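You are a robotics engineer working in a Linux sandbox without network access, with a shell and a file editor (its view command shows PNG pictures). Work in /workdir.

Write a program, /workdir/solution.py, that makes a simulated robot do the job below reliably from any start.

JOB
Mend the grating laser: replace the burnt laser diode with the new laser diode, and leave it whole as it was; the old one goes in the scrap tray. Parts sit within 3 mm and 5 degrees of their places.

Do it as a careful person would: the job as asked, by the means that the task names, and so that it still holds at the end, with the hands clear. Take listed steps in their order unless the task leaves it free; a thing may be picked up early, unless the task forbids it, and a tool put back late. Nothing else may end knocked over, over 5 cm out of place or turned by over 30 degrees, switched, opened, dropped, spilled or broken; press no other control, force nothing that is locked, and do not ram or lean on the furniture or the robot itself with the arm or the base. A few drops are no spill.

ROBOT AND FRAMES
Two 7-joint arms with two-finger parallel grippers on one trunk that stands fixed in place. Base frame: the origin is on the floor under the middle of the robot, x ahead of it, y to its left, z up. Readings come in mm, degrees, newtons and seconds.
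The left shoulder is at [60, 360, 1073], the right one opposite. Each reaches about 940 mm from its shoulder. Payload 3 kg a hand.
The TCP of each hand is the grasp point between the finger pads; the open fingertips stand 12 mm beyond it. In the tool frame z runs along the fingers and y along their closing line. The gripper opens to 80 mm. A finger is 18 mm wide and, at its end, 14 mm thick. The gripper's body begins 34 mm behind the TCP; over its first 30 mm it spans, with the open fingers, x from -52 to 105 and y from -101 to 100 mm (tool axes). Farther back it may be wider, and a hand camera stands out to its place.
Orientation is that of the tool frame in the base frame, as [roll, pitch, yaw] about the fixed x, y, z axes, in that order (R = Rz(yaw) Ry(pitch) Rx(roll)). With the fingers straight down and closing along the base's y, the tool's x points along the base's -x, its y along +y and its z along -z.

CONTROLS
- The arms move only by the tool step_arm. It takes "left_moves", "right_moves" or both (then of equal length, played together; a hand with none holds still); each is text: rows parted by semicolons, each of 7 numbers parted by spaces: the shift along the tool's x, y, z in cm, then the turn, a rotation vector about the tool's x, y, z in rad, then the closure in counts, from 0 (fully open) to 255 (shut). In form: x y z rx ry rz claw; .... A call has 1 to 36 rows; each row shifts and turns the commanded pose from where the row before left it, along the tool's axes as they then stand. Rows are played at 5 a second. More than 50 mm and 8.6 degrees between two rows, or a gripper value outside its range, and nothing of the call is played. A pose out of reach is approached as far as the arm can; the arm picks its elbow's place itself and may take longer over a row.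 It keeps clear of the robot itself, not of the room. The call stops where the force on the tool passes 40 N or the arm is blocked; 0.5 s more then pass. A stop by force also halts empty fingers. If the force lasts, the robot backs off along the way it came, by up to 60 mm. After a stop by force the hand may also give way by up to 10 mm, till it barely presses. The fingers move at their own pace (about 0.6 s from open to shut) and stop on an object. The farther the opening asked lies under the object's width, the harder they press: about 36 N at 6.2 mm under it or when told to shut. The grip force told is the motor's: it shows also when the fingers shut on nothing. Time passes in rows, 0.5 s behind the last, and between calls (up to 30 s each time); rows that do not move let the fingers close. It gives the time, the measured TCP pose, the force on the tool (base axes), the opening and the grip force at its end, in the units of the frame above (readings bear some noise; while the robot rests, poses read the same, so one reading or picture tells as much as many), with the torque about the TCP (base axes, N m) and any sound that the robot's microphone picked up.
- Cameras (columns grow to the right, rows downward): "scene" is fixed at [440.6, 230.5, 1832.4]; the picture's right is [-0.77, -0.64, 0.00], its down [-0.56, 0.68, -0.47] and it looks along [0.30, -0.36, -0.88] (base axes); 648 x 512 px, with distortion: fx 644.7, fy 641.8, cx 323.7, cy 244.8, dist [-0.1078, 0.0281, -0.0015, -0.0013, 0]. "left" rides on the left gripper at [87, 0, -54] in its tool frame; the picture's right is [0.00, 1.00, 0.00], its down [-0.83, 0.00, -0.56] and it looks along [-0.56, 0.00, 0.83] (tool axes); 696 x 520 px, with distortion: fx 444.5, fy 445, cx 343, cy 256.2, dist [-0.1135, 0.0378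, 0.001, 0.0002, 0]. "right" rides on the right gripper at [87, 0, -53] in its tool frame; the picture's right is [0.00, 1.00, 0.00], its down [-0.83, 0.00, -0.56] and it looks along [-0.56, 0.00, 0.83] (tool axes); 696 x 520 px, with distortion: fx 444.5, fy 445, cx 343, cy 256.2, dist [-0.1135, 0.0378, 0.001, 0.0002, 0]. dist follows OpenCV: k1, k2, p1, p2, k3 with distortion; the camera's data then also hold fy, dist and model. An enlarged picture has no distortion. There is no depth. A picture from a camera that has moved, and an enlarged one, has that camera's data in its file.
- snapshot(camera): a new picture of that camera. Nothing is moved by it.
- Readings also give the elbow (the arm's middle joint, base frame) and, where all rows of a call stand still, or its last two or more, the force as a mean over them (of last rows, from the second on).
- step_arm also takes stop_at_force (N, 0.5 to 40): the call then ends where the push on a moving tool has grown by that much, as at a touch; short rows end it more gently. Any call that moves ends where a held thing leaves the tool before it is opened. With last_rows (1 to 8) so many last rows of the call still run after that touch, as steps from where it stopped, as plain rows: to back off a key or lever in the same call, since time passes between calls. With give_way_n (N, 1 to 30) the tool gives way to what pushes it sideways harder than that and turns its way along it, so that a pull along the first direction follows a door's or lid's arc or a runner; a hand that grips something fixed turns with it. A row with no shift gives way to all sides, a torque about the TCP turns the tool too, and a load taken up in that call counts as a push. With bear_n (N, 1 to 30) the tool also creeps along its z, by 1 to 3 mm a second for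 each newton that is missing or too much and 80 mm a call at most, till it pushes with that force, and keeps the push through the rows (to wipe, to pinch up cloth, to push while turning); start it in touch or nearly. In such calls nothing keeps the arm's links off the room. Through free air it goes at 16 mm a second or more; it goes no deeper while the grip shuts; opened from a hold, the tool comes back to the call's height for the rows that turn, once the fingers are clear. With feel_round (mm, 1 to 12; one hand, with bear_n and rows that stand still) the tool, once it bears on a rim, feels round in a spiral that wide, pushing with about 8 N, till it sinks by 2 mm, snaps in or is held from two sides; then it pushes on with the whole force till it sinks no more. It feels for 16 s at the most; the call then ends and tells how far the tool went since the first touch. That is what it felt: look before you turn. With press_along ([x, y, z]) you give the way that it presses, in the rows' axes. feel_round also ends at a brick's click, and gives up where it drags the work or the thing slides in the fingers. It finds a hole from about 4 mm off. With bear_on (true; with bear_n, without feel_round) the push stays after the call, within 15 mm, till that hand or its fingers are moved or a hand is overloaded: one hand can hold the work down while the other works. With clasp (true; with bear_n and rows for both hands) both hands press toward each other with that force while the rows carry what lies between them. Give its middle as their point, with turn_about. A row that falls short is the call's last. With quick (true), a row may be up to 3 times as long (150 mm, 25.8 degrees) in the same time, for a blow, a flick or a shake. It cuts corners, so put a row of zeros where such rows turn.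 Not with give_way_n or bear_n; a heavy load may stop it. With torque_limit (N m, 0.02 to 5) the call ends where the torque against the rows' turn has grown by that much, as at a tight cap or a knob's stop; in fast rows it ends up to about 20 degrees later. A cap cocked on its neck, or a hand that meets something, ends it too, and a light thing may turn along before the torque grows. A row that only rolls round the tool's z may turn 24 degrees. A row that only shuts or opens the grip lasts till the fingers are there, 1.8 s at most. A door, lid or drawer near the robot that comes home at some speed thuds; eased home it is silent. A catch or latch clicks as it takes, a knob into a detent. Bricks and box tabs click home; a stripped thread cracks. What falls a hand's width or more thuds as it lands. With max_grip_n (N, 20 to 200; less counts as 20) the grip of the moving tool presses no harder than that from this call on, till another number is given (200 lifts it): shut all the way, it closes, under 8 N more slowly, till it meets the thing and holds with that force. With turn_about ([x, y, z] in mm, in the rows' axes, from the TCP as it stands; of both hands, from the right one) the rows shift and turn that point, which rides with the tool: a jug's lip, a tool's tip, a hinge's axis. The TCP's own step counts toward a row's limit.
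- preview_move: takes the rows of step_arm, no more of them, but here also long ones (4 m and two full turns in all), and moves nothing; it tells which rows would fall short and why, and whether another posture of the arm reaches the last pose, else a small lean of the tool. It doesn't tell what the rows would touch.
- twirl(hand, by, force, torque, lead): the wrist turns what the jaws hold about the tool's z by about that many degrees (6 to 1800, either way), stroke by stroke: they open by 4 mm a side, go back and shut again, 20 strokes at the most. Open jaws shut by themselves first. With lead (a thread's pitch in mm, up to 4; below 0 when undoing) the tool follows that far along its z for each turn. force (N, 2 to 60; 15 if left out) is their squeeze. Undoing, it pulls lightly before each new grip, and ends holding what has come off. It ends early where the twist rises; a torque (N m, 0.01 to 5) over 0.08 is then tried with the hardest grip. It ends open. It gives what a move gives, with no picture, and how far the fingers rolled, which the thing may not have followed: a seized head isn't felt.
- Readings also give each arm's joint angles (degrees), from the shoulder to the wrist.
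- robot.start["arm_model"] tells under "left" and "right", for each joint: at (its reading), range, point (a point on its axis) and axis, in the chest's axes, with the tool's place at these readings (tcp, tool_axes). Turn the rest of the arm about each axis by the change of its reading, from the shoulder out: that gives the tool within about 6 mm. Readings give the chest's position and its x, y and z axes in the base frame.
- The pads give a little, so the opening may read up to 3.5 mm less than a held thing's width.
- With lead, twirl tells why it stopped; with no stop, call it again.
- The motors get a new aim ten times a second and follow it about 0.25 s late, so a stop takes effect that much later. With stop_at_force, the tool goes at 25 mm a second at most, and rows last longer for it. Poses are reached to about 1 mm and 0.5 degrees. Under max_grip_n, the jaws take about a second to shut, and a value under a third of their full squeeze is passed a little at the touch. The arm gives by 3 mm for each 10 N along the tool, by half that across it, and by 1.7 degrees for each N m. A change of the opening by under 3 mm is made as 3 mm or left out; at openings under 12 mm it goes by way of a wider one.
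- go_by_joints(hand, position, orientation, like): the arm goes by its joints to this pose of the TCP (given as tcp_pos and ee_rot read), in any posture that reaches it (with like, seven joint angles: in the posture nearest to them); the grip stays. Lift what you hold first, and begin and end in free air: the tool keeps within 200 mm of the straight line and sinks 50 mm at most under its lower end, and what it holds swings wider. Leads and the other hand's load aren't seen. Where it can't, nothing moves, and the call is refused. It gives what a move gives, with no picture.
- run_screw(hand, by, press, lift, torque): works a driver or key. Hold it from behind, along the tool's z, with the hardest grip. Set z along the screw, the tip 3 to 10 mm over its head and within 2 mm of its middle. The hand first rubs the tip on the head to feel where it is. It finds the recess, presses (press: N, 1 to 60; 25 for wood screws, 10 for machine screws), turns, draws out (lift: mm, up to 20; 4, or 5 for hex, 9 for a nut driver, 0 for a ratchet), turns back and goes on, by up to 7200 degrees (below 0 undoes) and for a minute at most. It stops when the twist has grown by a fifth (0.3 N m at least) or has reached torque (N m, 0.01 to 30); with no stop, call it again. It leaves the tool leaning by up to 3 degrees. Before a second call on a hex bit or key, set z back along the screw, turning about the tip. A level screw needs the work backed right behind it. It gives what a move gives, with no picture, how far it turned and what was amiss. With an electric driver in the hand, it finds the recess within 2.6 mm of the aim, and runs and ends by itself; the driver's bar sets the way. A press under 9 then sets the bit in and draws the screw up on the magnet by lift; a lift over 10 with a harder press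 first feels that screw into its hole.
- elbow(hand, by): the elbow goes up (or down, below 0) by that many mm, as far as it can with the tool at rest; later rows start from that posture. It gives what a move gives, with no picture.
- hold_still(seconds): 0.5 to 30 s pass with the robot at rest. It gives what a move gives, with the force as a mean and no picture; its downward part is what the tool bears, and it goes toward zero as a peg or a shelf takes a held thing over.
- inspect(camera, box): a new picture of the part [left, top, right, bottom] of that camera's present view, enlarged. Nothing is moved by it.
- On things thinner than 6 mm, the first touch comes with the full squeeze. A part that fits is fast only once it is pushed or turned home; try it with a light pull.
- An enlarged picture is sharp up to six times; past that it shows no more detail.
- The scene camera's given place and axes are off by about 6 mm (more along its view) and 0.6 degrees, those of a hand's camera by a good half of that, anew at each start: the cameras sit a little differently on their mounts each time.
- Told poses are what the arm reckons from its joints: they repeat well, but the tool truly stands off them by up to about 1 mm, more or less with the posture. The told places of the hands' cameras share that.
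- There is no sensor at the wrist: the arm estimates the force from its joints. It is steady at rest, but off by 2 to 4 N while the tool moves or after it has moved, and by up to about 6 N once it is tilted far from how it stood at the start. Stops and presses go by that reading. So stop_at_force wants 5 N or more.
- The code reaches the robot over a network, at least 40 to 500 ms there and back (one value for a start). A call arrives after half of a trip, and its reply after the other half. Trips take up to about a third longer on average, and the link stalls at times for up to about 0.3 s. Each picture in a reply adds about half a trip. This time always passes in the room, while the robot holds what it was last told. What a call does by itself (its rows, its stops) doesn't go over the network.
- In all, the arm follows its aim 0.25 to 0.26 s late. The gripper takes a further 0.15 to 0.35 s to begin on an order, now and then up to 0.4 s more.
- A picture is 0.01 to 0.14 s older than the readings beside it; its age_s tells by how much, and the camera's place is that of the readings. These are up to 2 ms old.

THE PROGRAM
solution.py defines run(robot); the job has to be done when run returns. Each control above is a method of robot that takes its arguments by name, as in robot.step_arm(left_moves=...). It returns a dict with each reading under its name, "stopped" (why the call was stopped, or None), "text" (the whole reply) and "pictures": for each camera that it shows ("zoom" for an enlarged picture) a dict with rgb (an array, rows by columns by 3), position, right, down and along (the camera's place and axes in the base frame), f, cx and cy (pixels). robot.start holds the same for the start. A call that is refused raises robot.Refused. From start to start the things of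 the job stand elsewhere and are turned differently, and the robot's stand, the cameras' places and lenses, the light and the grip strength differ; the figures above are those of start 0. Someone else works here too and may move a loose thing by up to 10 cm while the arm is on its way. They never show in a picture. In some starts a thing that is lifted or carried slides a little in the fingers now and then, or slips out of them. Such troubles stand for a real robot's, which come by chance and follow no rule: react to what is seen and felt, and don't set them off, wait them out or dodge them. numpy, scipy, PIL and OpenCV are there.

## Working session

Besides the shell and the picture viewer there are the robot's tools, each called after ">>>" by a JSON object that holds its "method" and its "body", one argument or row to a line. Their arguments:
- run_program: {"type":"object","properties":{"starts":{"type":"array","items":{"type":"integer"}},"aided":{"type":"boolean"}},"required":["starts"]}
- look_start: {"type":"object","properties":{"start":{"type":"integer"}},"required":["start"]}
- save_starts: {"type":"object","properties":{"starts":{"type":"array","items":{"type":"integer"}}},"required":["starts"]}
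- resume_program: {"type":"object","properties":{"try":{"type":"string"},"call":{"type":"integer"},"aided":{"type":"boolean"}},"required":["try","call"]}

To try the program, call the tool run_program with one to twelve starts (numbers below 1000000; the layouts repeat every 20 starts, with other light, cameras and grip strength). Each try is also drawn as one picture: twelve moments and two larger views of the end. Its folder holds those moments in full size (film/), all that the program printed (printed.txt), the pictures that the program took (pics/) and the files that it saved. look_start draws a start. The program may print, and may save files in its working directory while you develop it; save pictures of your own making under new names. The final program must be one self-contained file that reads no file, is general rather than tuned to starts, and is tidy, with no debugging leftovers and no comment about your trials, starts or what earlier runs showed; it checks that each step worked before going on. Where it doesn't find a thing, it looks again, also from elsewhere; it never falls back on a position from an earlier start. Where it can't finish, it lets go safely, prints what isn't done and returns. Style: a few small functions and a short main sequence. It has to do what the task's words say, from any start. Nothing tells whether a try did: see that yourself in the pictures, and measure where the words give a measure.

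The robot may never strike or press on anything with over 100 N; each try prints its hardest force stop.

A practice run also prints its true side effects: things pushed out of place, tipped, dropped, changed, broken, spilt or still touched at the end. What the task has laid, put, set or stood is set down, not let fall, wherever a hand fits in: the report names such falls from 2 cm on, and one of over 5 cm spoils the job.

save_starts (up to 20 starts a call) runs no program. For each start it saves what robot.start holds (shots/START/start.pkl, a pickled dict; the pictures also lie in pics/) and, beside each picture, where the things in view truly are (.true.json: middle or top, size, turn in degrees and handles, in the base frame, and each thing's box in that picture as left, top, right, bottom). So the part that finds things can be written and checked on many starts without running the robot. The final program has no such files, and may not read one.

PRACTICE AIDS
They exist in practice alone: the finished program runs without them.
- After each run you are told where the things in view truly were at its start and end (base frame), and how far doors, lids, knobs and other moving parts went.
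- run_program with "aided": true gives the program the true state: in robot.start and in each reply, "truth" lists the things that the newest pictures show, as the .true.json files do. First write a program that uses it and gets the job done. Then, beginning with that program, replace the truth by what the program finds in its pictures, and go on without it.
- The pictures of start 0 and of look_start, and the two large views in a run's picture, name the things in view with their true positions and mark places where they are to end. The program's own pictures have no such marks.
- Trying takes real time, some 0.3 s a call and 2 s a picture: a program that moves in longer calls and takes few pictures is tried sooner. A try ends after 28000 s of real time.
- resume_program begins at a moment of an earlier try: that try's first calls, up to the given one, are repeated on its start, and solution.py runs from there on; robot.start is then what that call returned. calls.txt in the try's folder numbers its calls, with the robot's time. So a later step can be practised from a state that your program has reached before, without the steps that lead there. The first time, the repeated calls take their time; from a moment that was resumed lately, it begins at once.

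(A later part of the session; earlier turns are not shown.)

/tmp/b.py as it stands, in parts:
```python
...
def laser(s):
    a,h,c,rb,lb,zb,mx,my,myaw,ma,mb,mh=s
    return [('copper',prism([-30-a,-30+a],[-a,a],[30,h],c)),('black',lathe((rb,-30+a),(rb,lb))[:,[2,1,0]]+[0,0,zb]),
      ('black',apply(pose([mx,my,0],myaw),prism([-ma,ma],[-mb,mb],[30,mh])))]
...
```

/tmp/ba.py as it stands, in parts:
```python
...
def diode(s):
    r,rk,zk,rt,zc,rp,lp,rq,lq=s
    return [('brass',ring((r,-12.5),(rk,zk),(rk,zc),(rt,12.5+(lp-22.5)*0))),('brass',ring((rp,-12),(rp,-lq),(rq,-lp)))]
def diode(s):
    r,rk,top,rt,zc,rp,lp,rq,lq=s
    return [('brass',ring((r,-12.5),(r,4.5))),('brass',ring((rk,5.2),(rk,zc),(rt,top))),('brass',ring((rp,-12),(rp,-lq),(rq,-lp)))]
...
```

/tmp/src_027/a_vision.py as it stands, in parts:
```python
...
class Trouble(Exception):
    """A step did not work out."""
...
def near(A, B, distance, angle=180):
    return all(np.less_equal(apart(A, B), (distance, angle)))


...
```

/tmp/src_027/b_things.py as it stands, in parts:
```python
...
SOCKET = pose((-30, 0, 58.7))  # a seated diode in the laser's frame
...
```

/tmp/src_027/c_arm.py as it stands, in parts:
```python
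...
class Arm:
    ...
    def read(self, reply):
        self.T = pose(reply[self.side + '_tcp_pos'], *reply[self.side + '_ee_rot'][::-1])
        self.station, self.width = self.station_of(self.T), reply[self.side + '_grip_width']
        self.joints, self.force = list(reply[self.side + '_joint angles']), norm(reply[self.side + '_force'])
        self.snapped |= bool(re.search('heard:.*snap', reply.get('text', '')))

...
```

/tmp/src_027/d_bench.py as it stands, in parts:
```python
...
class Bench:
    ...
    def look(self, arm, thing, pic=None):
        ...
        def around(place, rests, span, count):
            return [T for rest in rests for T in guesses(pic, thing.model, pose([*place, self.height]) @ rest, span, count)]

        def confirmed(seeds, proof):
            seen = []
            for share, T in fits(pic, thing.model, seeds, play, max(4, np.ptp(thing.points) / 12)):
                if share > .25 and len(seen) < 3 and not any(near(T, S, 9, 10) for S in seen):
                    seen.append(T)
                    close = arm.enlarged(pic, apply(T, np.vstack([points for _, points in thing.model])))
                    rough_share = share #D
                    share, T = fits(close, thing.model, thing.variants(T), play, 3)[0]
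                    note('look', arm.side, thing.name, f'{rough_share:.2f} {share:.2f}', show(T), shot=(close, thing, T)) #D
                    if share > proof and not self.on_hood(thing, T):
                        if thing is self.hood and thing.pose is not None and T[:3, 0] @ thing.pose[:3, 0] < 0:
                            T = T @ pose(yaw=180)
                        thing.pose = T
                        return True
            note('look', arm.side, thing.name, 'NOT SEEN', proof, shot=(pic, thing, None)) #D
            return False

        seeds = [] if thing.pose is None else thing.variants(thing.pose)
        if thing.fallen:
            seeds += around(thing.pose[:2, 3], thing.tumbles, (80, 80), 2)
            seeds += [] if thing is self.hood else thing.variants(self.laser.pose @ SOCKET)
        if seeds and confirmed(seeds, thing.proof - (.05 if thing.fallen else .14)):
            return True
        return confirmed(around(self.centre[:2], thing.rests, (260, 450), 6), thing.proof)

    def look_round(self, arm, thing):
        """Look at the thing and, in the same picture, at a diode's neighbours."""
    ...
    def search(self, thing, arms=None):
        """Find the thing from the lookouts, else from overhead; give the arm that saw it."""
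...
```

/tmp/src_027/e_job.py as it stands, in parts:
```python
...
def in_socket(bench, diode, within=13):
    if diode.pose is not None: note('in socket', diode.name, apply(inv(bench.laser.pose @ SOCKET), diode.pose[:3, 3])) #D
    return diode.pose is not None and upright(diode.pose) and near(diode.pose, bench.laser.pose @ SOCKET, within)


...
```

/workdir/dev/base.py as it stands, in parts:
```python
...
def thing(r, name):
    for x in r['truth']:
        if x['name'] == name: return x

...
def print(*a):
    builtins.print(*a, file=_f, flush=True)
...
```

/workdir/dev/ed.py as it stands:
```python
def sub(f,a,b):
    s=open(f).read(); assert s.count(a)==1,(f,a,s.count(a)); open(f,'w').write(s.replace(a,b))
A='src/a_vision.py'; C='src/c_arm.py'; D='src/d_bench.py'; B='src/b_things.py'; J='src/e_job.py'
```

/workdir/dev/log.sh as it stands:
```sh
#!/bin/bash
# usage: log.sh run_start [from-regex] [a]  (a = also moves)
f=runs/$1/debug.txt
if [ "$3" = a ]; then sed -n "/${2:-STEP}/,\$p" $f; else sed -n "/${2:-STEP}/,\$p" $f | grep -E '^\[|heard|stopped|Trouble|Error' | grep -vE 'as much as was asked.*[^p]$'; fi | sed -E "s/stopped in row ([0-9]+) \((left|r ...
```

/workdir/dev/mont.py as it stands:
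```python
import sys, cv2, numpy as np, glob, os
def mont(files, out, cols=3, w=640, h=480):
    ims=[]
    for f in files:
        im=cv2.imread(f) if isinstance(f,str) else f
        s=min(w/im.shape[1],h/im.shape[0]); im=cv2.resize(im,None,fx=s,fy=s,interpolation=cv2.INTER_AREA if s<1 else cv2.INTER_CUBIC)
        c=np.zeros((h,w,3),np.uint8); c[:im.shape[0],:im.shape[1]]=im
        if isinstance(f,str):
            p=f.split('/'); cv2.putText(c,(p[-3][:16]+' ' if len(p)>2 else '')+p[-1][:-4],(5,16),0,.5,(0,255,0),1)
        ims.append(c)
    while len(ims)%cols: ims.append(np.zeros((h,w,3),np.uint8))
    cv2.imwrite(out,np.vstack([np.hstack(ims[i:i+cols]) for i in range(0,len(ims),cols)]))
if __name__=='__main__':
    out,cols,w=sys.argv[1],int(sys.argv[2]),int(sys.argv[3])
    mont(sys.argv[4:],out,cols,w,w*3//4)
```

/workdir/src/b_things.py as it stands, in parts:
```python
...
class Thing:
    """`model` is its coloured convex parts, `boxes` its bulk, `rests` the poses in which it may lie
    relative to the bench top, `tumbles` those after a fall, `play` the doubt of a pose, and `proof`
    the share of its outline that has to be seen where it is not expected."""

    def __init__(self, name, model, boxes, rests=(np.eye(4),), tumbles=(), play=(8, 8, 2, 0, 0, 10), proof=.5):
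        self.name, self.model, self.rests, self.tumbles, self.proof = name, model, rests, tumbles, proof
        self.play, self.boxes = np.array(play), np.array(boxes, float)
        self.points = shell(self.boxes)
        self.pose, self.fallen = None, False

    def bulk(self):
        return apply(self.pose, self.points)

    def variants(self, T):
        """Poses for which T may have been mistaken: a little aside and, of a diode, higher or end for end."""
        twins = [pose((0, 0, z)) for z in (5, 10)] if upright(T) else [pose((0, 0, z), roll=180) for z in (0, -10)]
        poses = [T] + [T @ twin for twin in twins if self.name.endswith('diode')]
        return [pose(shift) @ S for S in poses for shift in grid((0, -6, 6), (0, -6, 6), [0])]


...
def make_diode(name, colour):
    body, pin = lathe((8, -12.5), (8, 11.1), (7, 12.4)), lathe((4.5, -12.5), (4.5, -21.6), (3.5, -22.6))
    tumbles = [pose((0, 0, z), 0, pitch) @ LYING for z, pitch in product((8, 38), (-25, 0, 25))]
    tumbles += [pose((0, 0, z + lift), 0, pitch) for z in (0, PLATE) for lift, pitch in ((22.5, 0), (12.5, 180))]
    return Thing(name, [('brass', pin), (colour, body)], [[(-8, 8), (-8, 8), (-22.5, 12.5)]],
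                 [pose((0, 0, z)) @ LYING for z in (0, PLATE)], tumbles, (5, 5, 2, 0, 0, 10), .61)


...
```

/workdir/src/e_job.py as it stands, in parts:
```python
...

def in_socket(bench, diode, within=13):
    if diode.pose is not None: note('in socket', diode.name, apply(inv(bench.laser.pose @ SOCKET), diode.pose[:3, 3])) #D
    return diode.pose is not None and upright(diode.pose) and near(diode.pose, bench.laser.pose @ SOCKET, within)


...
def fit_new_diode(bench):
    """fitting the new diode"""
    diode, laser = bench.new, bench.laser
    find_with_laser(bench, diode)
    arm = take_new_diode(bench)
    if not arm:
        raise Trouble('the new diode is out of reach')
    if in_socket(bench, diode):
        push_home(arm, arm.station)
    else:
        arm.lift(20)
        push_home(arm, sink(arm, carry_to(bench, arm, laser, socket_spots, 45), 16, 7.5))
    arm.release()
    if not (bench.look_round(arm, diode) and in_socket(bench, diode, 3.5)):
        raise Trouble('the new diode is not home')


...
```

>>> {"method": "run_program", "body": {
  "starts": [49,43,54,55,56,57,58,59],
  "aided": true
}}

```text
start 49: the program ran to its end; ended at 395 s after 173 calls; force stops 0; side effects: none; picture: runs/028_start49/film.png
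truly, at the start (base frame, mm): grating laser middle [775.0, 12.0, 895.0], turned -94.0 degrees; laser hood middle [774.0, 12.0, 932.0], turned -94.0 degrees; new laser diode middle [700.0, 155.0, 878.0], turned 37.0 degrees; ecdl scrap top [621.0, -12.0, 874.0], turned -165.0 degrees; ball driver middle [647.0, 313.0, 881.0], turned 80.0 degrees; diode holder middle [590.0, 118.0, 879.0], turned -90.0 degrees; scrap tray middle [621.0, -12.0, 881.0], turned -165.0 degrees; cap middle [970.0, 300.0, 999.0], turned 0.0 degrees; white lint-free cloth middle [732.0, -198.0, 871.0], its own corners [[615.0, -329.0, 874.0], [854.0, -317.0, 871.0], [844.0, -75.0, 871.0], [605.0, -87.0, 871.0]], 100% lying open; lab bottle middle [970.0, 300.0, 938.0], turned 0.0 degrees
truly, at the end (base frame, mm): grating laser middle [775.0, 12.0, 895.0], turned -94.0 degrees; laser hood middle [774.0, 12.0, 932.0], turned -94.0 degrees; new laser diode middle [778.0, 42.0, 924.0], turned 77.0 degrees; burnt laser diode middle [621.0, -11.0, 882.0], turned 153.0 degrees; ecdl scrap top [621.0, -12.0, 874.0], turned -165.0 degrees; white lint-free cloth middle [731.0, -198.0, 871.0], its own corners [[615.0, -327.0, 874.0], [853.0, -317.0, 871.0], [841.0, -76.0, 871.0], [604.0, -89.0, 871.0]], 100% lying open; scrap tray middle [621.0, -12.0, 881.0], turned -165.0 degrees; ball driver middle [647.0, 313.0, 881.0], turned 80.0 degrees
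truly, parts that move: top tool cabinet drawer slides from 0 (shut) to 445 (open) mm: 0 at the start, 0 to 0 on the way, 0 at the end; second tool cabinet drawer slides from 0 (shut) to 445 (open) mm: 0 at the start, 0 to 0 on the way, 0 at the end; top optics cabinet drawer slides from 0 (shut) to 445 (open) mm: 0 at the start, 0 to 0 on the way, 0 at the end; second optics cabinet drawer slides from 0 (shut) to 445 (open) mm: 0 at the start, 0 to 0 on the way, 0 at the end; third tool cabinet drawer slides from 0 (shut) to 445 (open) mm: 0 at the start, 0 to 0 on the way, 0 at the end
The laser is mended.

start 43: the program ran to its end; ended at 287 s after 154 calls; force stops 0; side effects: none; picture: runs/028_start43/film.png
truly, at the start (base frame, mm): grating laser middle [777.0, 24.0, 895.0], turned -77.0 degrees; laser hood middle [775.0, 23.0, 932.0], turned -77.0 degrees; new laser diode middle [577.0, 81.0, 878.0], turned -61.0 degrees; ecdl scrap top [641.0, 15.0, 874.0], turned -90.0 degrees; diode holder middle [640.0, 118.0, 879.0], turned -90.0 degrees; ball driver middle [697.0, 313.0, 881.0], turned 80.0 degrees; scrap tray middle [641.0, 15.0, 881.0], turned -90.0 degrees; white lint-free cloth middle [782.0, -198.0, 871.0], its own corners [[665.0, -329.0, 874.0], [904.0, -317.0, 871.0], [894.0, -75.0, 871.0], [655.0, -87.0, 871.0]], 100% lying open
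truly, at the end (base frame, mm): grating laser middle [776.0, 23.0, 895.0], turned -77.0 degrees; laser hood middle [775.0, 24.0, 932.0], turned -77.0 degrees; new laser diode middle [769.0, 53.0, 924.0], turned 51.0 degrees; burnt laser diode middle [646.0, 18.0, 882.0], turned -84.0 degrees; ecdl scrap top [641.0, 15.0, 874.0], turned -90.0 degrees; scrap tray middle [641.0, 15.0, 881.0], turned -90.0 degrees; white lint-free cloth middle [782.0, -198.0, 871.0], its own corners [[665.0, -329.0, 874.0], [904.0, -317.0, 871.0], [894.0, -75.0, 871.0], [655.0, -87.0, 871.0]], 100% lying open; ball driver middle [697.0, 313.0, 881.0], turned 80.0 degrees
truly, parts that move: top tool cabinet drawer slides from 0 (shut) to 445 (open) mm: 0 at the start, 0 to 0 on the way, 0 at the end; second tool cabinet drawer slides from 0 (shut) to 445 (open) mm: 0 at the start, 0 to 0 on the way, 0 at the end
The laser is mended.

start 54: the program ran to its end; ended at 310 s after 175 calls; force stops 0; side effects: none; picture: runs/028_start54/film.png
truly, at the start (base frame, mm): grating laser middle [759.0, -26.0, 895.0], turned -58.0 degrees; laser hood middle [757.0, -27.0, 932.0], turned -58.0 degrees; new laser diode middle [658.0, 96.0, 878.0], turned -83.0 degrees; ecdl scrap top [570.0, -26.0, 874.0], turned 31.0 degrees; ball driver middle [647.0, 263.0, 881.0], turned 80.0 degrees; scrap tray middle [570.0, -26.0, 881.0], turned 31.0 degrees; diode holder middle [590.0, 68.0, 879.0], turned -90.0 degrees; white lint-free cloth middle [732.0, -248.0, 871.0], its own corners [[615.0, -379.0, 874.0], [854.0, -367.0, 871.0], [844.0, -125.0, 871.0], [605.0, -137.0, 871.0]], 100% lying open
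truly, at the end (base frame, mm): grating laser middle [759.0, -26.0, 895.0], turned -58.0 degrees; laser hood middle [758.0, -27.0, 932.0], turned -58.0 degrees; new laser diode middle [743.0, 0.0, 924.0], turned 64.0 degrees; burnt laser diode middle [567.0, -22.0, 882.0], turned 25.0 degrees; ecdl scrap top [570.0, -26.0, 874.0], turned 31.0 degrees; scrap tray middle [570.0, -26.0, 881.0], turned 31.0 degrees; white lint-free cloth middle [732.0, -248.0, 871.0], its own corners [[615.0, -379.0, 874.0], [854.0, -367.0, 871.0], [844.0, -125.0, 871.0], [605.0, -137.0, 871.0]], 100% lying open
truly, parts that move: top tool cabinet drawer slides from 0 (shut) to 445 (open) mm: 0 at the start, 0 to 0 on the way, 0 at the end; second tool cabinet drawer slides from 0 (shut) to 445 (open) mm: 0 at the start, 0 to 0 on the way, 0 at the end; top optics cabinet drawer slides from 0 (shut) to 445 (open) mm: 0 at the start, 0 to 0 on the way, 0 at the end; second optics cabinet drawer slides from 0 (shut) to 445 (open) mm: 0 at the start, 0 to 0 on the way, 0 at the end
The laser is mended.

start 55: the program ran to its end; ended at 316 s after 177 calls; force stops 0; side effects: none; picture: runs/028_start55/film.png
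truly, at the start (base frame, mm): grating laser middle [777.0, -90.0, 895.0], turned -87.0 degrees; laser hood middle [776.0, -90.0, 932.0], turned -87.0 degrees; new laser diode middle [692.0, 1.0, 878.0], turned 115.0 degrees; ecdl scrap top [629.0, -94.0, 874.0], turned -49.0 degrees; scrap tray middle [629.0, -94.0, 881.0], turned -49.0 degrees; ball driver middle [647.0, 213.0, 881.0], turned 80.0 degrees; white lint-free cloth middle [732.0, -298.0, 871.0], its own corners [[615.0, -429.0, 874.0], [854.0, -417.0, 871.0], [844.0, -175.0, 871.0], [605.0, -187.0, 871.0]], 100% lying open; diode holder middle [638.0, 13.0, 879.0], turned -84.0 degrees; cap middle [970.0, 200.0, 999.0], turned 0.0 degrees; lab bottle middle [970.0, 200.0, 938.0], turned 0.0 degrees; top tool cabinet drawer middle [732.0, -240.0, 744.0], slid to 0.0 (shut 0.0, open 445.0)
truly, at the end (base frame, mm): grating laser middle [777.0, -90.0, 895.0], turned -87.0 degrees; laser hood middle [776.0, -90.0, 932.0], turned -87.0 degrees; new laser diode middle [776.0, -60.0, 924.0], turned 95.0 degrees; burnt laser diode middle [634.0, -93.0, 882.0], turned 125.0 degrees; ecdl scrap top [629.0, -94.0, 874.0], turned -49.0 degrees; white lint-free cloth middle [732.0, -298.0, 871.0], its own corners [[615.0, -429.0, 874.0], [854.0, -417.0, 871.0], [844.0, -175.0, 871.0], [605.0, -187.0, 871.0]], 100% lying open; scrap tray middle [629.0, -94.0, 881.0], turned -49.0 degrees
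truly, parts that move: top tool cabinet drawer slides from 0 (shut) to 445 (open) mm: 0 at the start, 0 to 0 on the way, 0 at the end; second tool cabinet drawer slides from 0 (shut) to 445 (open) mm: 0 at the start, 0 to 0 on the way, 0 at the end; top optics cabinet drawer slides from 0 (shut) to 445 (open) mm: 0 at the start, 0 to 0 on the way, 0 at the end; second optics cabinet drawer slides from 0 (shut) to 445 (open) mm: 0 at the start, 0 to 0 on the way, 0 at the end
The laser is mended.

start 56: the program ran to its end; ended at 437 s after 195 calls; force stops 0; side effects: none; picture: runs/028_start56/film.png
truly, at the start (base frame, mm): grating laser middle [731.0, -49.0, 895.0], turned -93.0 degrees; laser hood middle [730.0, -49.0, 932.0], turned -93.0 degrees; new laser diode middle [691.0, 86.0, 878.0], turned 140.0 degrees; ecdl scrap top [591.0, -35.0, 874.0], turned -90.0 degrees; ball driver middle [647.0, 263.0, 881.0], turned 80.0 degrees; diode holder middle [590.0, 68.0, 879.0], turned -90.0 degrees; cap middle [970.0, 250.0, 999.0], turned 0.0 degrees; scrap tray middle [591.0, -35.0, 881.0], turned -90.0 degrees; white lint-free cloth middle [732.0, -248.0, 871.0], its own corners [[615.0, -379.0, 874.0], [854.0, -367.0, 871.0], [844.0, -125.0, 871.0], [605.0, -137.0, 871.0]], 100% lying open; lab bottle middle [970.0, 250.0, 938.0], turned 0.0 degrees; top optics cabinet drawer middle [732.0, 450.0, 744.0], slid to 0.0 (shut 0.0, open 445.0)
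truly, at the end (base frame, mm): grating laser middle [731.0, -49.0, 895.0], turned -93.0 degrees; laser hood middle [729.0, -48.0, 932.0], turned -93.0 degrees; new laser diode middle [733.0, -19.0, 924.0], turned 97.0 degrees; burnt laser diode middle [594.0, -32.0, 882.0], turned -83.0 degrees; ecdl scrap top [591.0, -35.0, 874.0], turned -90.0 degrees; white lint-free cloth middle [732.0, -248.0, 871.0], its own corners [[615.0, -379.0, 874.0], [854.0, -367.0, 871.0], [844.0, -125.0, 871.0], [605.0, -137.0, 871.0]], 100% lying open; scrap tray middle [591.0, -35.0, 881.0], turned -90.0 degrees
truly, parts that move: top optics cabinet drawer slides from 0 (shut) to 445 (open) mm: 0 at the start, 0 to 0 on the way, 0 at the end; top tool cabinet drawer slides from 0 (shut) to 445 (open) mm: 0 at the start, 0 to 0 on the way, 0 at the end; second tool cabinet drawer slides from 0 (shut) to 445 (open) mm: 0 at the start, 0 to 0 on the way, 0 at the end; second optics cabinet drawer slides from 0 (shut) to 445 (open) mm: 0 at the start, 0 to 0 on the way, 0 at the end
open_laser: the hood left the fingers
The laser is mended.

start 57: the program ran to its end; ended at 311 s after 173 calls; force stops 0; side effects: none; picture: runs/028_start57/film.png
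truly, at the start (base frame, mm): grating laser middle [752.0, -14.0, 895.0], turned -99.0 degrees; laser hood middle [751.0, -14.0, 932.0], turned -99.0 degrees; new laser diode middle [567.0, 44.0, 878.0], turned 23.0 degrees; ecdl scrap top [591.0, -35.0, 874.0], turned -90.0 degrees; ball driver middle [647.0, 263.0, 881.0], turned 80.0 degrees; diode holder middle [609.0, 67.0, 879.0], turned -92.0 degrees; cap middle [970.0, 250.0, 999.0], turned 0.0 degrees; white lint-free cloth middle [732.0, -248.0, 871.0], its own corners [[615.0, -379.0, 874.0], [854.0, -367.0, 871.0], [844.0, -125.0, 871.0], [605.0, -137.0, 871.0]], 100% lying open; scrap tray middle [591.0, -35.0, 881.0], turned -90.0 degrees; lab bottle middle [970.0, 250.0, 938.0], turned 0.0 degrees
truly, at the end (base frame, mm): grating laser middle [752.0, -14.0, 895.0], turned -99.0 degrees; laser hood middle [751.0, -13.0, 932.0], turned -98.0 degrees; new laser diode middle [757.0, 15.0, 924.0], turned 104.0 degrees; burnt laser diode middle [597.0, -34.0, 882.0], turned 97.0 degrees; ecdl scrap top [591.0, -35.0, 874.0], turned -90.0 degrees; scrap tray middle [591.0, -35.0, 881.0], turned -90.0 degrees; white lint-free cloth middle [732.0, -248.0, 871.0], its own corners [[615.0, -379.0, 874.0], [854.0, -367.0, 871.0], [844.0, -125.0, 871.0], [605.0, -137.0, 871.0]], 100% lying open
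truly, parts that move: top tool cabinet drawer slides from 0 (shut) to 445 (open) mm: 0 at the start, 0 to 0 on the way, 0 at the end; second tool cabinet drawer slides from 0 (shut) to 445 (open) mm: 0 at the start, 0 to 0 on the way, 0 at the end; top optics cabinet drawer slides from 0 (shut) to 445 (open) mm: 0 at the start, 0 to 0 on the way, 0 at the end; second optics cabinet drawer slides from 0 (shut) to 445 (open) mm: 0 at the start, 0 to 0 on the way, 0 at the end
The laser is mended.

start 58: the program ran to its end; ended at 447 s after 239 calls; force stops 0; side effects: none; picture: runs/028_start58/film.png
truly, at the start (base frame, mm): grating laser middle [795.0, -117.0, 895.0], turned -144.0 degrees; laser hood middle [794.0, -116.0, 932.0], turned -144.0 degrees; new laser diode middle [641.0, -77.0, 878.0], turned 119.0 degrees; ecdl scrap top [640.0, -163.0, 874.0], turned 84.0 degrees; scrap tray middle [640.0, -163.0, 881.0], turned 84.0 degrees; ball driver middle [697.0, 163.0, 881.0], turned 80.0 degrees; diode holder middle [640.0, -32.0, 879.0], turned -90.0 degrees; white lint-free cloth middle [782.0, -348.0, 871.0], its own corners [[665.0, -479.0, 874.0], [904.0, -467.0, 871.0], [894.0, -225.0, 871.0], [655.0, -237.0, 871.0]], 100% lying open
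truly, at the end (base frame, mm): grating laser middle [795.0, -117.0, 895.0], turned -144.0 degrees; laser hood middle [810.0, -325.0, 909.0], turned -144.0 degrees; new laser diode middle [820.0, -100.0, 924.0], turned 139.0 degrees; burnt laser diode middle [642.0, -163.0, 882.0], turned 90.0 degrees; ecdl scrap top [640.0, -163.0, 874.0], turned 84.0 degrees; scrap tray middle [640.0, -163.0, 881.0], turned 84.0 degrees; white lint-free cloth middle [782.0, -348.0, 870.0], its own corners [[665.0, -479.0, 874.0], [904.0, -467.0, 871.0], [894.0, -225.0, 871.0], [655.0, -237.0, 871.0]], 100% lying open
truly, parts that move: top tool cabinet drawer slides from 0 (shut) to 445 (open) mm: 0 at the start, 0 to 0 on the way, 0 at the end; second tool cabinet drawer slides from 0 (shut) to 445 (open) mm: 0 at the start, 0 to 0 on the way, 0 at the end; third tool cabinet drawer slides from 0 (shut) to 445 (open) mm: 0 at the start, 0 to 0 on the way, 0 at the end
fit_new_diode: the new diode left the fingers
fit_new_diode: the new diode left the fingers
fit_new_diode: the new diode is not home
fit_new_diode: the new diode is not where it was seen
fit_new_diode: the new diode is not where it was seen
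fit_new_diode: the new diode is not where it was seen
Not done: fitting the new diode, putting the hood back

start 59: the program ran to its end; ended at 315 s after 173 calls; force stops 0; side effects: none; picture: runs/028_start59/film.png
truly, at the start (base frame, mm): grating laser middle [769.0, 84.0, 895.0], turned -90.0 degrees; laser hood middle [767.0, 85.0, 932.0], turned -90.0 degrees; new laser diode middle [657.0, 166.0, 878.0], turned -102.0 degrees; ecdl scrap top [581.0, 82.0, 874.0], turned 170.0 degrees; diode holder middle [590.0, 168.0, 879.0], turned -90.0 degrees; white lint-free cloth middle [732.0, -148.0, 871.0], its own corners [[615.0, -279.0, 874.0], [854.0, -267.0, 871.0], [844.0, -25.0, 871.0], [605.0, -37.0, 871.0]], 100% lying open; ball driver middle [647.0, 363.0, 881.0], turned 80.0 degrees; scrap tray middle [581.0, 82.0, 881.0], turned 170.0 degrees
truly, at the end (base frame, mm): grating laser middle [769.0, 85.0, 895.0], turned -89.0 degrees; laser hood middle [767.0, 85.0, 932.0], turned -89.0 degrees; new laser diode middle [769.0, 115.0, 924.0], turned 56.0 degrees; burnt laser diode middle [582.0, 85.0, 882.0], turned 176.0 degrees; ecdl scrap top [581.0, 82.0, 874.0], turned 170.0 degrees; ball driver middle [647.0, 363.0, 881.0], turned 80.0 degrees; white lint-free cloth middle [732.0, -148.0, 871.0], its own corners [[615.0, -279.0, 874.0], [854.0, -267.0, 871.0], [844.0, -25.0, 871.0], [605.0, -37.0, 871.0]], 100% lying open; scrap tray middle [581.0, 82.0, 881.0], turned 170.0 degrees
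truly, parts that move: top tool cabinet drawer slides from 0 (shut) to 445 (open) mm: 0 at the start, 0 to 0 on the way, 0 at the end; second tool cabinet drawer slides from 0 (shut) to 445 (open) mm: 0 at the start, 0 to 0 on the way, 0 at the end; top optics cabinet drawer slides from 0 (shut) to 445 (open) mm: 0 at the start, 0 to 0 on the way, 0 at the end
The laser is mended.
```

```bash
cd /workdir; W=170 dev/log.sh 028_start58 "STEP fit" | grep -v "scrap tray\|holder" | sed -n '1,200p' | awk '/STEP fit_new_diode 4/{exit} {print}'
```

```text
[83] STEP fit_new_diode 0 
[83] in socket new diode [124.7 -122.7 -48. ] 
[89] look right laser 0.94 0.78 [799.1 -113.9 867.9] yaw -144.5 ERR [4.1 3.1 -2.1] ty -144.0 s19
[92] look right new diode 0.65 0.97 [645.9 -72.9 878.3] yaw 29.1 z [0.874, 0.486, 0.0] ERR [0.6 1.6 0.3] ty 119.0 tilt 90 s20
[98] look right new diode 1.00 0.98 [645.2 -74.3 878.1] yaw 28.7 z [0.877, 0.48, 0.0] ERR [-0.2 0.3 0.1] ty 119.0 tilt 90 s22
[101] way new diode right 6.0 [642.3 -80.7 882.6 110.7 -0. 0. ] 44 227 
[104] look right new diode 0.99 0.88 [645.9 -77. 878.8] yaw 28.7 z [0.877, 0.48, 0.0] ERR [0.5 -2.4 0.8] ty 119.0 tilt 90 s25
[106] way new diode right 8.3 [643. -83.5 883.3 110.7 -0. 0. ] 44 257 
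[110] take new diode short -0.2 width 34.5 
[111] carry new diode 13.2 [609.7 -279.2 882.7 6. -0. 0. ] 
 <112> r t 199.3 n 22 [637.7 -114.3 917.8] [180. 0.1 -85.9] F [0.4 1.6 -1.6] w 0.0 J [3 26 22 109 -12 47 -63] stopped in row 4 (right hand): the held thing left the tool;
[112] TROUBLE the new diode left the fingers 
[114] STEP fit_new_diode 1 
[114] in socket new diode [154.9 -94.7 -12.8] 
[116] look right laser 0.95 0.82 [798.9 -114.3 868.1] yaw -144.5 ERR [3.9 2.7 -1.9] ty -144.0 s28
[118] look right new diode 0.65 0.93 [632.6 -94.1 884.4] yaw 12.5 z [0.974, 0.218, -0.056] ERR [-2.3 -4.2 6.7] ty 100.0 tilt 90 s29
[123] look right new diode 1.00 1.00 [634.7 -89.9 878.9] yaw 10.0 z [0.985, 0.174, -0.01] ERR [-0.2 0.2 1. ] ty 100.0 tilt 90 s32
[126] way new diode right 8.9 [629.9 -91. 883.5 100. 3.1 0.6] 44 279 
[129] look right new diode 0.95 0.98 [635.3 -92.3 878.8] yaw 9.6 z [0.986, 0.166, 0.005] ERR [0.4 -2.2 0.7] ty 100.0 tilt 90 s35
[131] way new diode right 10.9 [630.4 -93.4 883.2 99.6 3. -0.3] 44 219 
[135] take new diode short -0.1 width 34.2 
 <136> r t 245.0 n 5 [630.2 -93. 903.3] [-179.8 2.9 -80.5] F [1.2 1.4 0. ] w 0.0 J [-7 30 34 110 -19 46 -63] stopped in row 5 (right hand): the held thing left the tool; 
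[136] TROUBLE the new diode left the fingers 
[138] STEP fit_new_diode 2 
[138] in socket new diode [150.5 -113.2 -27.8] 
[140] look right laser 0.94 0.82 [799.4 -113.9 867.5] yaw -144.5 ERR [4.4 3.1 -2.5] ty -144.0 s38
[142] look right new diode 0.62 0.95 [625.4 -67.9 881.7] yaw -25.0 z [0.738, -0.34, 0.582] ERR [-0.3 0.8 0.8] ty -77.0 tilt 90 s39
[146] look right new diode 1.00 0.99 [626. -66. 878.4] yaw 12.6 z [0.976, 0.217, -0.002] ERR [-0.9 -0.1 0.4] ty -77.0 tilt 90 s41
[148] way new diode right 6.0 [621.4 -71.3 882.9 94.6 -0.4 0.1] 44 94 
[151] look right new diode 0.98 1.00 [626.3 -68.5 879.2] yaw 11.1 z [0.981, 0.193, 0.026] ERR [-0.6 -2.5 1. ] ty -77.0 tilt 90 s43
[153] way new diode right 8.3 [621.5 -73.7 883.6 93.1 -0.7 -1.5] 44 85 
[157] take new diode short 1.4 width 34.8 
[158] carry new diode 13.2 [608.8 -281.1 884.4 6. -0. 0. ] 
[161] grip new diode 0.91 [0.4 2.9 -0.7] yaw -0.2 z [-0.005, 0.064, 0.998] ERR [-0.2 0.7 1.1] ty -169.0 tilt 90 s45
[163] lay new diode short 0.3 
[166] way new diode right 6.0 [616.3 -290.2 886.5 -69.4 -40. 0. ] 25 8 
[170] look right new diode 0.31 0.28 [623.4 -268.3 879.3] yaw 93.0 z [-0.052, 0.999, -0.0] ERR [-1.4 7.7 1.3] ty -177.0 tilt 90 s46
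[171] look right new diode 0.29 0.96 [627.7 -285.4 879.4] yaw -87.3 z [0.047, -0.999, 0.0] ERR [2.4 0.6 1.4] ty -177.0 tilt 90 s47
[172] way new diode right 2.2 [627.9 -290.4 886.7 -87.3 -46. -0. ] 25 7 
[176] take new diode short -0.5 width 14.8 
[176] in socket new diode [269.4 40.1 -46.8] 
[177] carry new diode 13.1 [819.3 -91.4 931.5 -48.5 44. 0. ] 
[180] grip new diode 0.85 [1. 1. -0.] yaw 0.0 z [-0.007, -0.009, 1.0] ERR [1. 0.9 -0.2] ty 137.0 tilt 1 s48
[182] look right laser 0.71 0.68 [797. -116.7 869.2] yaw -145.0 ERR [2. 0.3 -0.8] ty -144.0 s49
[184] sink new diode short 9.7 [0.4 -0.5 9.7 0. 0. 0. ] 
 <185> r t 343.6 n 8 [815.1 -95.2 939.3] [179.1 43.9 129.7] F [0.6 -1.3 1.8] w 15.1 J [26 52 2 66 -52 62 102] {'bear_n': 10, 'feel_round': 4} stopped in row 8 (right hand
[186] felt [-0.6 -1. 6.1 -1.8 0.3 1.6] 
 <188> r t 349.1 n 8 [815.7 -94.2 933.6] [-179.9 44.3 130.7] F [-9.4 -5.8 24.9] w 15.0 J [26 53 1 65 -52 62 102] {'bear_n': 27} heard: snap
[188] pushed True [-0.1 0. 0.4 -0.9 0.7 0.6] 
[193] look right new diode 0.70 0.51 [824.2 -102.1 927.5] yaw -51.7 ERR [4.2 -2.1 -1.5] ty 139.0 tilt 3 s50
[194] look right laser 0.58 0.62 [797.2 -116.7 869.3] yaw -145.0 ERR [2.2 0.3 -0.7] ty -144.0 s51
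[194] in socket new diode [-0.5 3.6 -0.4] 
[194] TROUBLE the new diode is not home 
[196] STEP fit_new_diode 3 
[196] in socket new diode [-0.5 3.6 -0.4] 
[198] look right laser 0.89 0.73 [798. -115. 868.9] yaw -144.6 ERR [3. 2. -1.1] ty -144.0 s52
[200] look right new diode 0.42 0.58 [819.1 -102.3 932. ] yaw -144.1 ERR [-0.9 -2.3 3. ] ty 139.0 tilt 3 s53
[201] look right laser 0.89 0.74 [798.3 -114.6 868.6] yaw -144.6 ERR [3.3 2.4 -1.4] ty -144.0 s54
[202] way new diode right 10.5 [813.2 -106.6 937. 35.9 44. 0. ] 25 57 
[205] look right new diode 0.59 0.45 [820.4 -99.9 928.5] yaw -144.2 ERR [0.4 0.1 -0.5] ty 139.0 tilt 3 s55
[206] look right new diode 0.35 0.46 [820.1 -100.1 928.7] yaw -141.9 ERR [0.1 -0.1 -0.3] ty 139.0 tilt 3 s56
[207] look right new diode 0.30 0.34 [827.4 -93.9 951. ] yaw -149.0 ERR [7.4 6.1 22. ] ty 139.0 tilt 3 s57
[207] look right new diode NOT SEEN 0.47 s58
[208] look right new diode 0.65 0.51 [892.6 -47.6 909.9] yaw 36.2 z [0.807, 0.591, 0.0] ERR [68.6 49.4 -14.1] ty 139.0 tilt 3 s59
[209] look right new diode 0.51 0.46 [897.1 -49.1 907.8] yaw -170.4 z [-0.986, -0.167, 0.0] ERR [82. 51.7 -16.2] ty 139.0 tilt 3 s60
[210] look right new diode 0.50 0.49 [889.1 -48.4 910.2] yaw -121.6 z [-0.524, -0.852, -0.0] ERR [71.7 55.8 -13.8] ty 139.0 tilt 3 s61
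[210] look right new diode NOT SEEN 0.61 s62
[210] TROUBLE the new diode is not where it was seen 
```

```bash
cd /workdir; for n in "burnt" "new"; do echo $n; grep -hE "look \w+ $n diode [01]\.[0-9]+ [01]\.[0-9]+ \[ *[0-9.]+ +-?[0-9.]+ +9(2[4-9]|3[0-4])" runs/02[678]*/debug.txt | sed -E 's/.*diode [01]\.[0-9]+ ([01]\.[0-9]+).*/\1/' | sort | tr '\n' ' '; echo; done; grep -h -B0 "in socket new" runs/02[678]*/debug.txt | awk -F'[][]' '{split($4,a," "); if (a[1]^2+a[2]^2+a[3]^2<100) printf "[%s] ", $4}'; python3 dev/mont.py /tmp/m.png 3 520 runs/028_start58/shot0{50,53,55,58,59,48}.jpg
```

```text
burnt
0.58 0.58 0.59 0.60 0.60 0.61 0.61 0.61 0.61 0.61 0.61 0.62 0.62 0.62 0.62 0.62 0.62 0.62 0.63 0.63 0.64 0.70 0.70 0.70 0.70 0.70 0.70 0.71 0.71 0.71 0.71 0.71 0.71 0.71 0.71 0.72 0.72 0.72 0.72 0.73 0.73 0.73 0.75 
new
0.42 0.43 0.45 0.45 0.46 0.51 0.53 0.53 0.56 0.56 0.56 0.58 0.58 0.58 0.59 0.60 0.61 0.62 0.63 0.63 0.64 0.64 0.64 0.65 0.66 0.67 0.68 0.68 
[] [] [ 0.1  1.  -1.1] [] [] [] [-0.8  0.8 -0.2] [] [] [] [-0.1 -0.6 -0.5] [] [] [] [ 0.3  0.5 -0.8] [] [] [] [-1.1  1.7  0.2] [] [] [] [0.5 0.7 0.4] [] [] [] [ 0.7 -1.1  0.9] [] [] [] [ 0.2  0.6 -0.5] [] [] [] [] [] [] [] [] [] [-0.3  0.5 -0. ] [] [] [] [-0.5  0.3  0.2] [] [] [] [] [] [-0.   0.   0.4] [] [] [] [-0.8  0.  -0.1] [] [] [] [ 0.2 -0.2  0.3] [] [] [] [0.2 0.5 0.1] [] [] [] [-0.4  0.5  0.1] [] [] [] [-1.3 -0.4 -0.5] [] [] [] [-1.7 -0.5 -0.2] [] [] [] [0.8 0.4 0.3] [] [] [] [] [] [-0.5  3.6 -0.4] [] [-0.5  3.6 -0.4] [] [6.  2.  4.6] [] [1.  1.5 2. ] [] [] [] [0.4 0.3 0.3] 
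```

View /tmp/m.png

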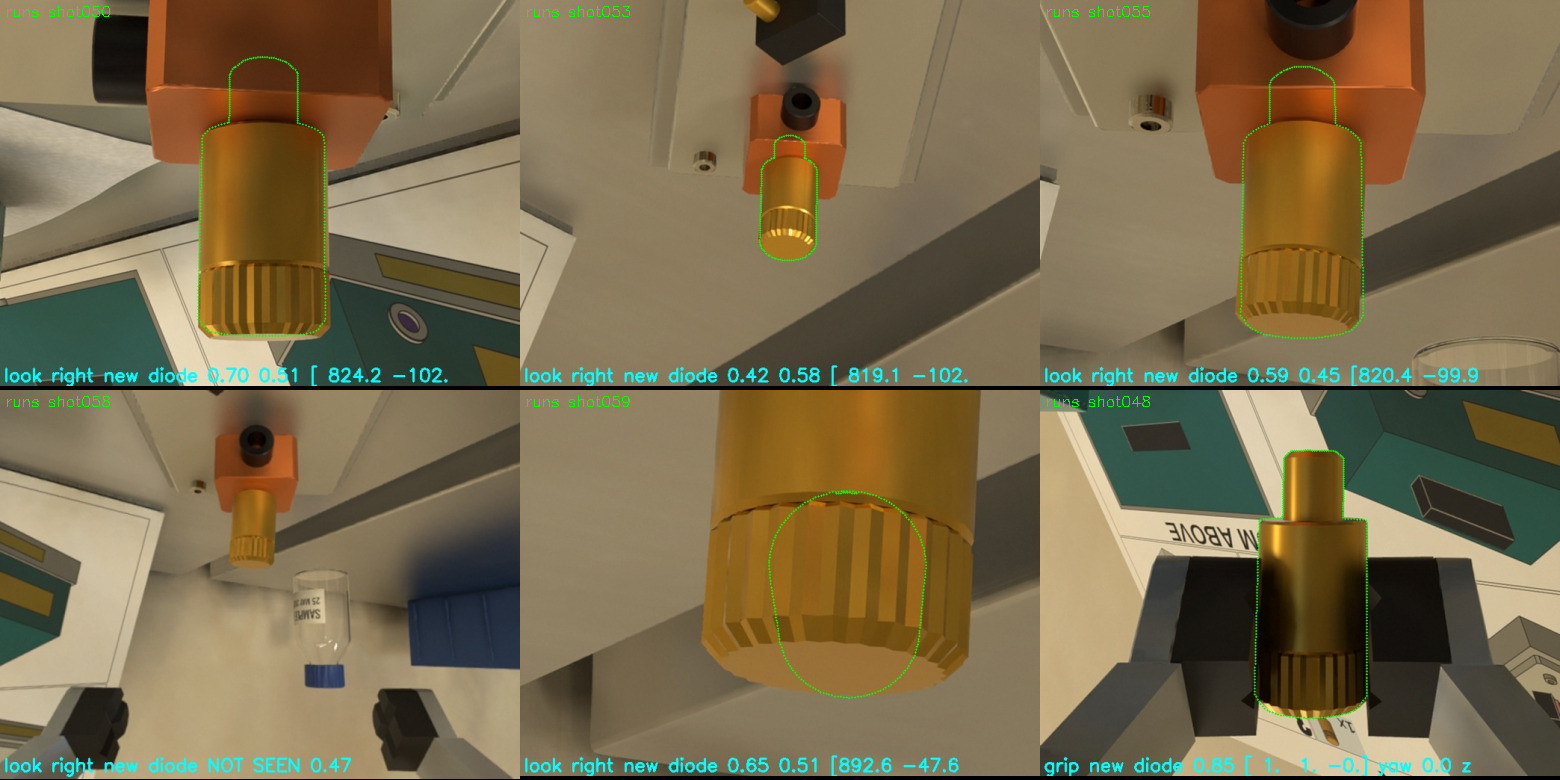

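```bash
cd /workdir; for f in runs/02[678]*/debug.txt runs/019*/debug.txt; do awk -v f=$f '/grip new diode/{g=$0} /sink new/{s=$0; fe=""} /felt/{fe=$0} /pushed True/{p=$0; on=1} /bear_n.: 27/{F=$0} on&&/look .* new diode/{sub(/.*tilt/,"tilt",$0); sub(/ shot.*/,"",$0); sub(/.*tilt/,"",g); sub(/ shot.*/,"",g); sub(/.*True/,"",p); sub(/.*felt/,"",fe); match(F,/F \[[^]]*\]/); print substr(f,6,11), $0, "| held",g, "|", p, substr(F,RSTART,RLENGTH), fe; on=0}' $f; done | sed -E 's/  +/ /g'
```

```text
026_start40 tilt 1 | held 0 | [ 0.2 -0.2 0.6 -0.1 1.1 0.3] F [ 0.7 -2.3 26.5] 
026_start41 tilt 1 | held 3 | [-0. 0.7 1. 0.5 0.7 -0.6] F [-8.3 -0.9 26.5] [-0.3 0. 6.4 -0.2 0.5 0.3] 
026_start42 tilt 0 | held 2 | [ 0.1 0.1 -1.2 -0.7 0.9 0.7] F [-2.5 -4. 24.6] 
026_start44 tilt 1 | held 2 | [ 0.4 -0.3 -0.3 -0.8 0.8 0.9] F [-6.4 1.1 26.8] [ 1. 0.1 4.9 1.7 0.3 -1.4] 
026_start45 tilt 2 | held 1 | [ 0.9 1.1 -0.5 0.8 1.1 -0.9] F [-0.6 -0.8 26.6] [ 1.7 1.8 4.8 0.7 0.8 -0.3] 
026_start46 tilt 3 | held 0 | [ 0.4 0.3 -1.7 -0.5 0.7 0.4] F [-5.6 2.3 25. ] 
027_start47 tilt 3 | held 1 | [-1.6 -1.5 -1.2 -0.3 -0.6 0.3] F [ 5.7 2.9 27.2] [ 0.5 2. 4.7 1.1 -0.6 0.1] 
027_start48 tilt 1 | held 0 | [ 0.4 0.1 0.2 -0.8 0.9 0.9] F [-0.3 0.7 26.5] 
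027_start50 tilt 2 | held 1 | [ 0.4 -0.4 -0.3 -0.4 0.7 0.5] F [-5.9 -2.5 24.2] [ 0.8 0.2 5.5 1.1 1.1 -1.3] 
027_start51 tilt 1 | held 0 | [-0.3 0.4 0.5 0.4 1.5 -0.6] F [-3.9 -0.5 26.5] 
027_start52 tilt 1 | held 2 | [-0.8 0.4 -0.5 0.7 1.1 -0.5] F [-4.5 0.3 27.1] [-1.7 0. 4.5 1.2 0.7 -1.2] 
027_start53 tilt 1 | held 0 | [ 0.1 -0.5 -0.1 -0.4 0.5 0.3] F [-9.1 -0.2 26.2] 
028_start43 tilt 0 | held 0 | [-0.4 -0.3 -0.2 -0.6 0.5 0.6] F [-15.6 7.2 27.2] [-0.1 0.2 5.9 0.7 0.4 -0.6] 
028_start49 tilt 1 | held 3 | [-0. 0.5 1.9 -0.6 0.8 0.5] F [-8.2 1. 26.2] [-0.3 2.2 6.4 0.3 0.8 -0.4] 
028_start54 tilt 0 | held 1 | [ 0. 1.1 -1. -0.6 0.1 0.3] F [-4.9 -2.5 26.4] 
028_start55 tilt 0 | held 1 | [-0.4 -0. 0.1 -0.3 0.4 0.3] F [-4.5 2.2 25.8] [-0.9 -0.1 4.6 -2.2 0.4 1.7] 
028_start56 tilt 0 | held 0 | [-0.3 1.4 -0.1 0.4 0.3 -0.1] F [ 1.5 -1.9 26.3] [ 1.1 0.1 5.1 -0.4 0.9 -1. ] 
028_start57 tilt 2 | held 1 | [ 0.5 -0.5 0.6 -0.5 0.5 0.8] F [ 2.8 -0.4 19.5] 
028_start58 tilt 3 | held 1 | [-0.1 0. 0.4 -0.9 0.7 0.6] F [-9.4 -5.8 24.9] [-0.6 -1. 6.1 -1.8 0.3 1.6] 
028_start59 tilt 1 | held 1 | [ 0.5 -0.5 0.3 -1.1 0.8 1.2] F [-8.1 4.3 26.3] 
019_start13 tilt 1 | held 0 | [ 0.2 -0. 0.1 -0.6 1.1 0.8] F [-5.6 -4.4 25.7] 
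019_start3/ tilt 2 | held 0 | [-0.1 0.2 -2.7 -0.1 0.6 0.2] F [-9.5 5.9 21.5] [-0.1 0.5 4.4 -0.8 1.1 0.2] 
019_start7/ tilt 0 | held 0 | [ 0.6 0.3 -3. -0.7 0.9 0.4] F [-2.7 -2.2 23. ] 
```

```bash
cd /workdir; cat > /tmp/t2.py <<'E'
import re,glob,numpy as np,collections
R=collections.defaultdict(list)
for f in glob.glob('runs/0[12]*/debug.txt'):
    if f<'runs/017': continue
    for l in open(f):
        m=re.search(r'look \w+ (\w+) diode (\S+) (\S+) \[.*?\] yaw \S+ z \[(.*?)\] +ERR \[(.*?)\].*(shot\d+)',l)
        if not m: continue
        z=float(m[4].split(',')[2]); e=np.linalg.norm(np.array(m[5].split(),float))
        R[m[1],'up' if z>.9 else 'other','true' if e<9 else 'false' if e>15 else 'near'].append((float(m[3]),f[5:-10].replace('start','')+':'+m[6][4:]))
for k in sorted(R):
    v=sorted(R[k],reverse=k[2]!='true'); print(k,len(v),v[:7])
E
python3 /tmp/t2.py
```

```text
('burnt', 'other', 'false') 306 [(0.57, '021_22:032'), (0.55, '021_22:031'), (0.52, '022_22:040'), (0.5, '022_22:041'), (0.49, '022_22:042'), (0.47, '020_8:120'), (0.47, '020_8:051')]
('burnt', 'other', 'near') 8 [(0.99, '022_34:026'), (0.71, '027_48:020'), (0.71, '022_34:024'), (0.62, '021_22:025'), (0.61, '021_22:050'), (0.61, '021_22:044'), (0.6, '022_23:034')]
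('burnt', 'other', 'true') 44 [(0.54, '021_16:046'), (0.55, '022_22:055'), (0.6, '021_16:041'), (0.6, '027_50:020'), (0.6, '028_43:018'), (0.61, '027_52:025'), (0.62, '019_13:019')]
('burnt', 'up', 'false') 28 [(0.42, '020_8:054'), (0.4, '020_8:031'), (0.39, '020_9:084'), (0.39, '020_8:077'), (0.39, '020_19:102'), (0.39, '020_19:057'), (0.38, '020_9:059')]
('burnt', 'up', 'near') 1 [(0.75, '027_52:018')]
('burnt', 'up', 'true') 86 [(0.57, '022_23:030'), (0.58, '021_16:030'), (0.58, '026_44:013'), (0.58, '026_45:017'), (0.59, '020_8:012'), (0.59, '027_49:018'), (0.6, '020_19:015')]
('new', 'other', 'false') 90 [(0.73, '026_46:003'), (0.69, '028_49:007'), (0.69, '028_49:006'), (0.68, '027_49:003'), (0.67, '028_49:008'), (0.65, '020_9:003'), (0.55, '022_23:098')]
('new', 'other', 'near') 15 [(0.99, '021_16:053'), (0.9, '021_16:056'), (0.55, '027_48:003'), (0.5, '022_23:103'), (0.49, '022_23:176'), (0.49, '022_23:169'), (0.46, '022_23:193')]
('new', 'other', 'true') 238 [(0.28, '028_58:046'), (0.38, '022_23:091'), (0.45, '022_23:087'), (0.47, '022_23:153'), (0.49, '022_23:086'), (0.5, '022_23:093'), (0.5, '022_23:095')]
('new', 'up', 'false') 5 [(0.45, '022_23:120'), (0.43, '022_23:119'), (0.41, '022_23:094'), (0.34, '028_58:057'), (0.31, '028_58:077')]
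('new', 'up', 'near') 1 [(0.9, '022_23:053')]
('new', 'up', 'true') 43 [(0.42, '028_58:067'), (0.43, '028_58:066'), (0.45, '028_58:055'), (0.45, '028_58:076'), (0.46, '028_58:056'), (0.51, '022_22:097'), (0.51, '028_58:050')]
```

```bash
cd /workdir; python3 - <<'E'
exec(open('dev/ed.py').read())
sub(B,'''    the share of its outline that has to be seen where it is not expected."""''','''    the share of its outline that has to be seen where it is expected, and elsewhere."""''')
sub(B,"proof=.5)","proof=(.36, .5))")
sub(B,"(5, 5, 2, 0, 0, 10), .61)","(5, 5, 2, 0, 0, 10), (.39, .61))")
sub(D,"def confirmed(seeds, proof):","def confirmed(seeds):")
sub(D,"""                    if share > proof and not""","""                    expected = thing.pose is not None and near(T, thing.pose, 15)
                    if share > (thing.proof[0] if expected else thing.proof[1] - .05 * thing.fallen) and not""")
sub(D,"'NOT SEEN', proof,","'NOT SEEN',")
sub(D,"""        if seeds and confirmed(seeds, thing.proof - (.05 if thing.fallen else .14)):
            return True
        return confirmed(around(self.centre[:2], thing.rests, (260, 450), 6), thing.proof)
""","""        return confirmed(seeds) or confirmed(around(self.centre[:2], thing.rests, (260, 450), 6))
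""")
sub(J,"""def in_socket(bench, diode, within=13):""","""def in_socket(bench, diode):""")
sub(J,"bench.laser.pose @ SOCKET, within)","bench.laser.pose @ SOCKET, 13)")
sub(J,"""    if not (bench.look_round(arm, diode) and in_socket(bench, diode, 3.5)):
        raise Trouble('the new diode is not home')
""","""    if bench.look_round(arm, diode):
        home = in_socket(bench, diode) and (diode.pose - laser.pose @ SOCKET)[2, 3] < 3
    else:
        home = arm.snapped
    if not home:
        raise Trouble('the new diode is not home')
""")
E
sed -n '/def on_hood/,/def search/p' src/d_bench.py
```

```text
    def on_hood(self, thing, T):
        """Whether what looks like the thing at T is only a label on the hood."""
        return self.hood in self.known(thing) and gap(self.hood.pose, self.hood.boxes, T[None, :3, 3]) < 4

    def look(self, arm, thing, pic=None):
        """Find the thing with this arm's camera from where it is; where it was last is tried first."""
        pic = pic or arm.picture()
        play = thing.play + np.multiply(thing.fallen, (0, 0, 4, 8, 8, 0))

        def around(place, rests, span, count):
            return [T for rest in rests for T in guesses(pic, thing.model, pose([*place, self.height]) @ rest, span, count)]

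        def confirmed(seeds):
            seen = []
            for share, T in fits(pic, thing.model, seeds, play, max(4, np.ptp(thing.points) / 12)):
                if share > .25 and len(seen) < 3 and not any(near(T, S, 9, 10) for S in seen):
                    seen.append(T)
                    close = arm.enlarged(pic, apply(T, np.vstack([points for _, points in thing.model])))
                    rough_share = share #D
                    share, T = fits(close, thing.model, thing.variants(T), play, 3)[0]
                    note('look', arm.side, thing.name, f'{rough_share:.2f} {share:.2f}', show(T), shot=(close, thing, T)) #D
                    expected = thing.pose is not None and near(T, thing.pose, 15)
                    if share > (thing.proof[0] if expected else thing.proof[1] - .05 * thing.fallen) and not self.on_hood(thing, T):
                        if thing is self.hood and thing.pose is not None and T[:3, 0] @ thing.pose[:3, 0] < 0:
                            T = T @ pose(yaw=180)
                        thing.pose = T
                        return True
            note('look', arm.side, thing.name, 'NOT SEEN', shot=(pic, thing, None)) #D
            return False

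        seeds = [] if thing.pose is None else thing.variants(thing.pose)
        if thing.fallen:
            seeds += around(thing.pose[:2, 3], thing.tumbles, (80, 80), 2)
            seeds += [] if thing is self.hood else thing.variants(self.laser.pose @ SOCKET)
        return confirmed(seeds) or confirmed(around(self.centre[:2], thing.rests, (260, 450), 6))

    def look_round(self, arm, thing):
        """Look at the thing and, in the same picture, at a diode's neighbours."""
        pic = arm.picture()
        found = self.look(arm, thing, pic)
        for other in (self.holder, self.tray, self.laser):
            if found and thing in (self.burnt, self.new) and (other.pose is None or near(other.pose, thing.pose, 90)):
                self.look(arm, other, pic)
        return found

    def search(self, thing, arms=None):
```

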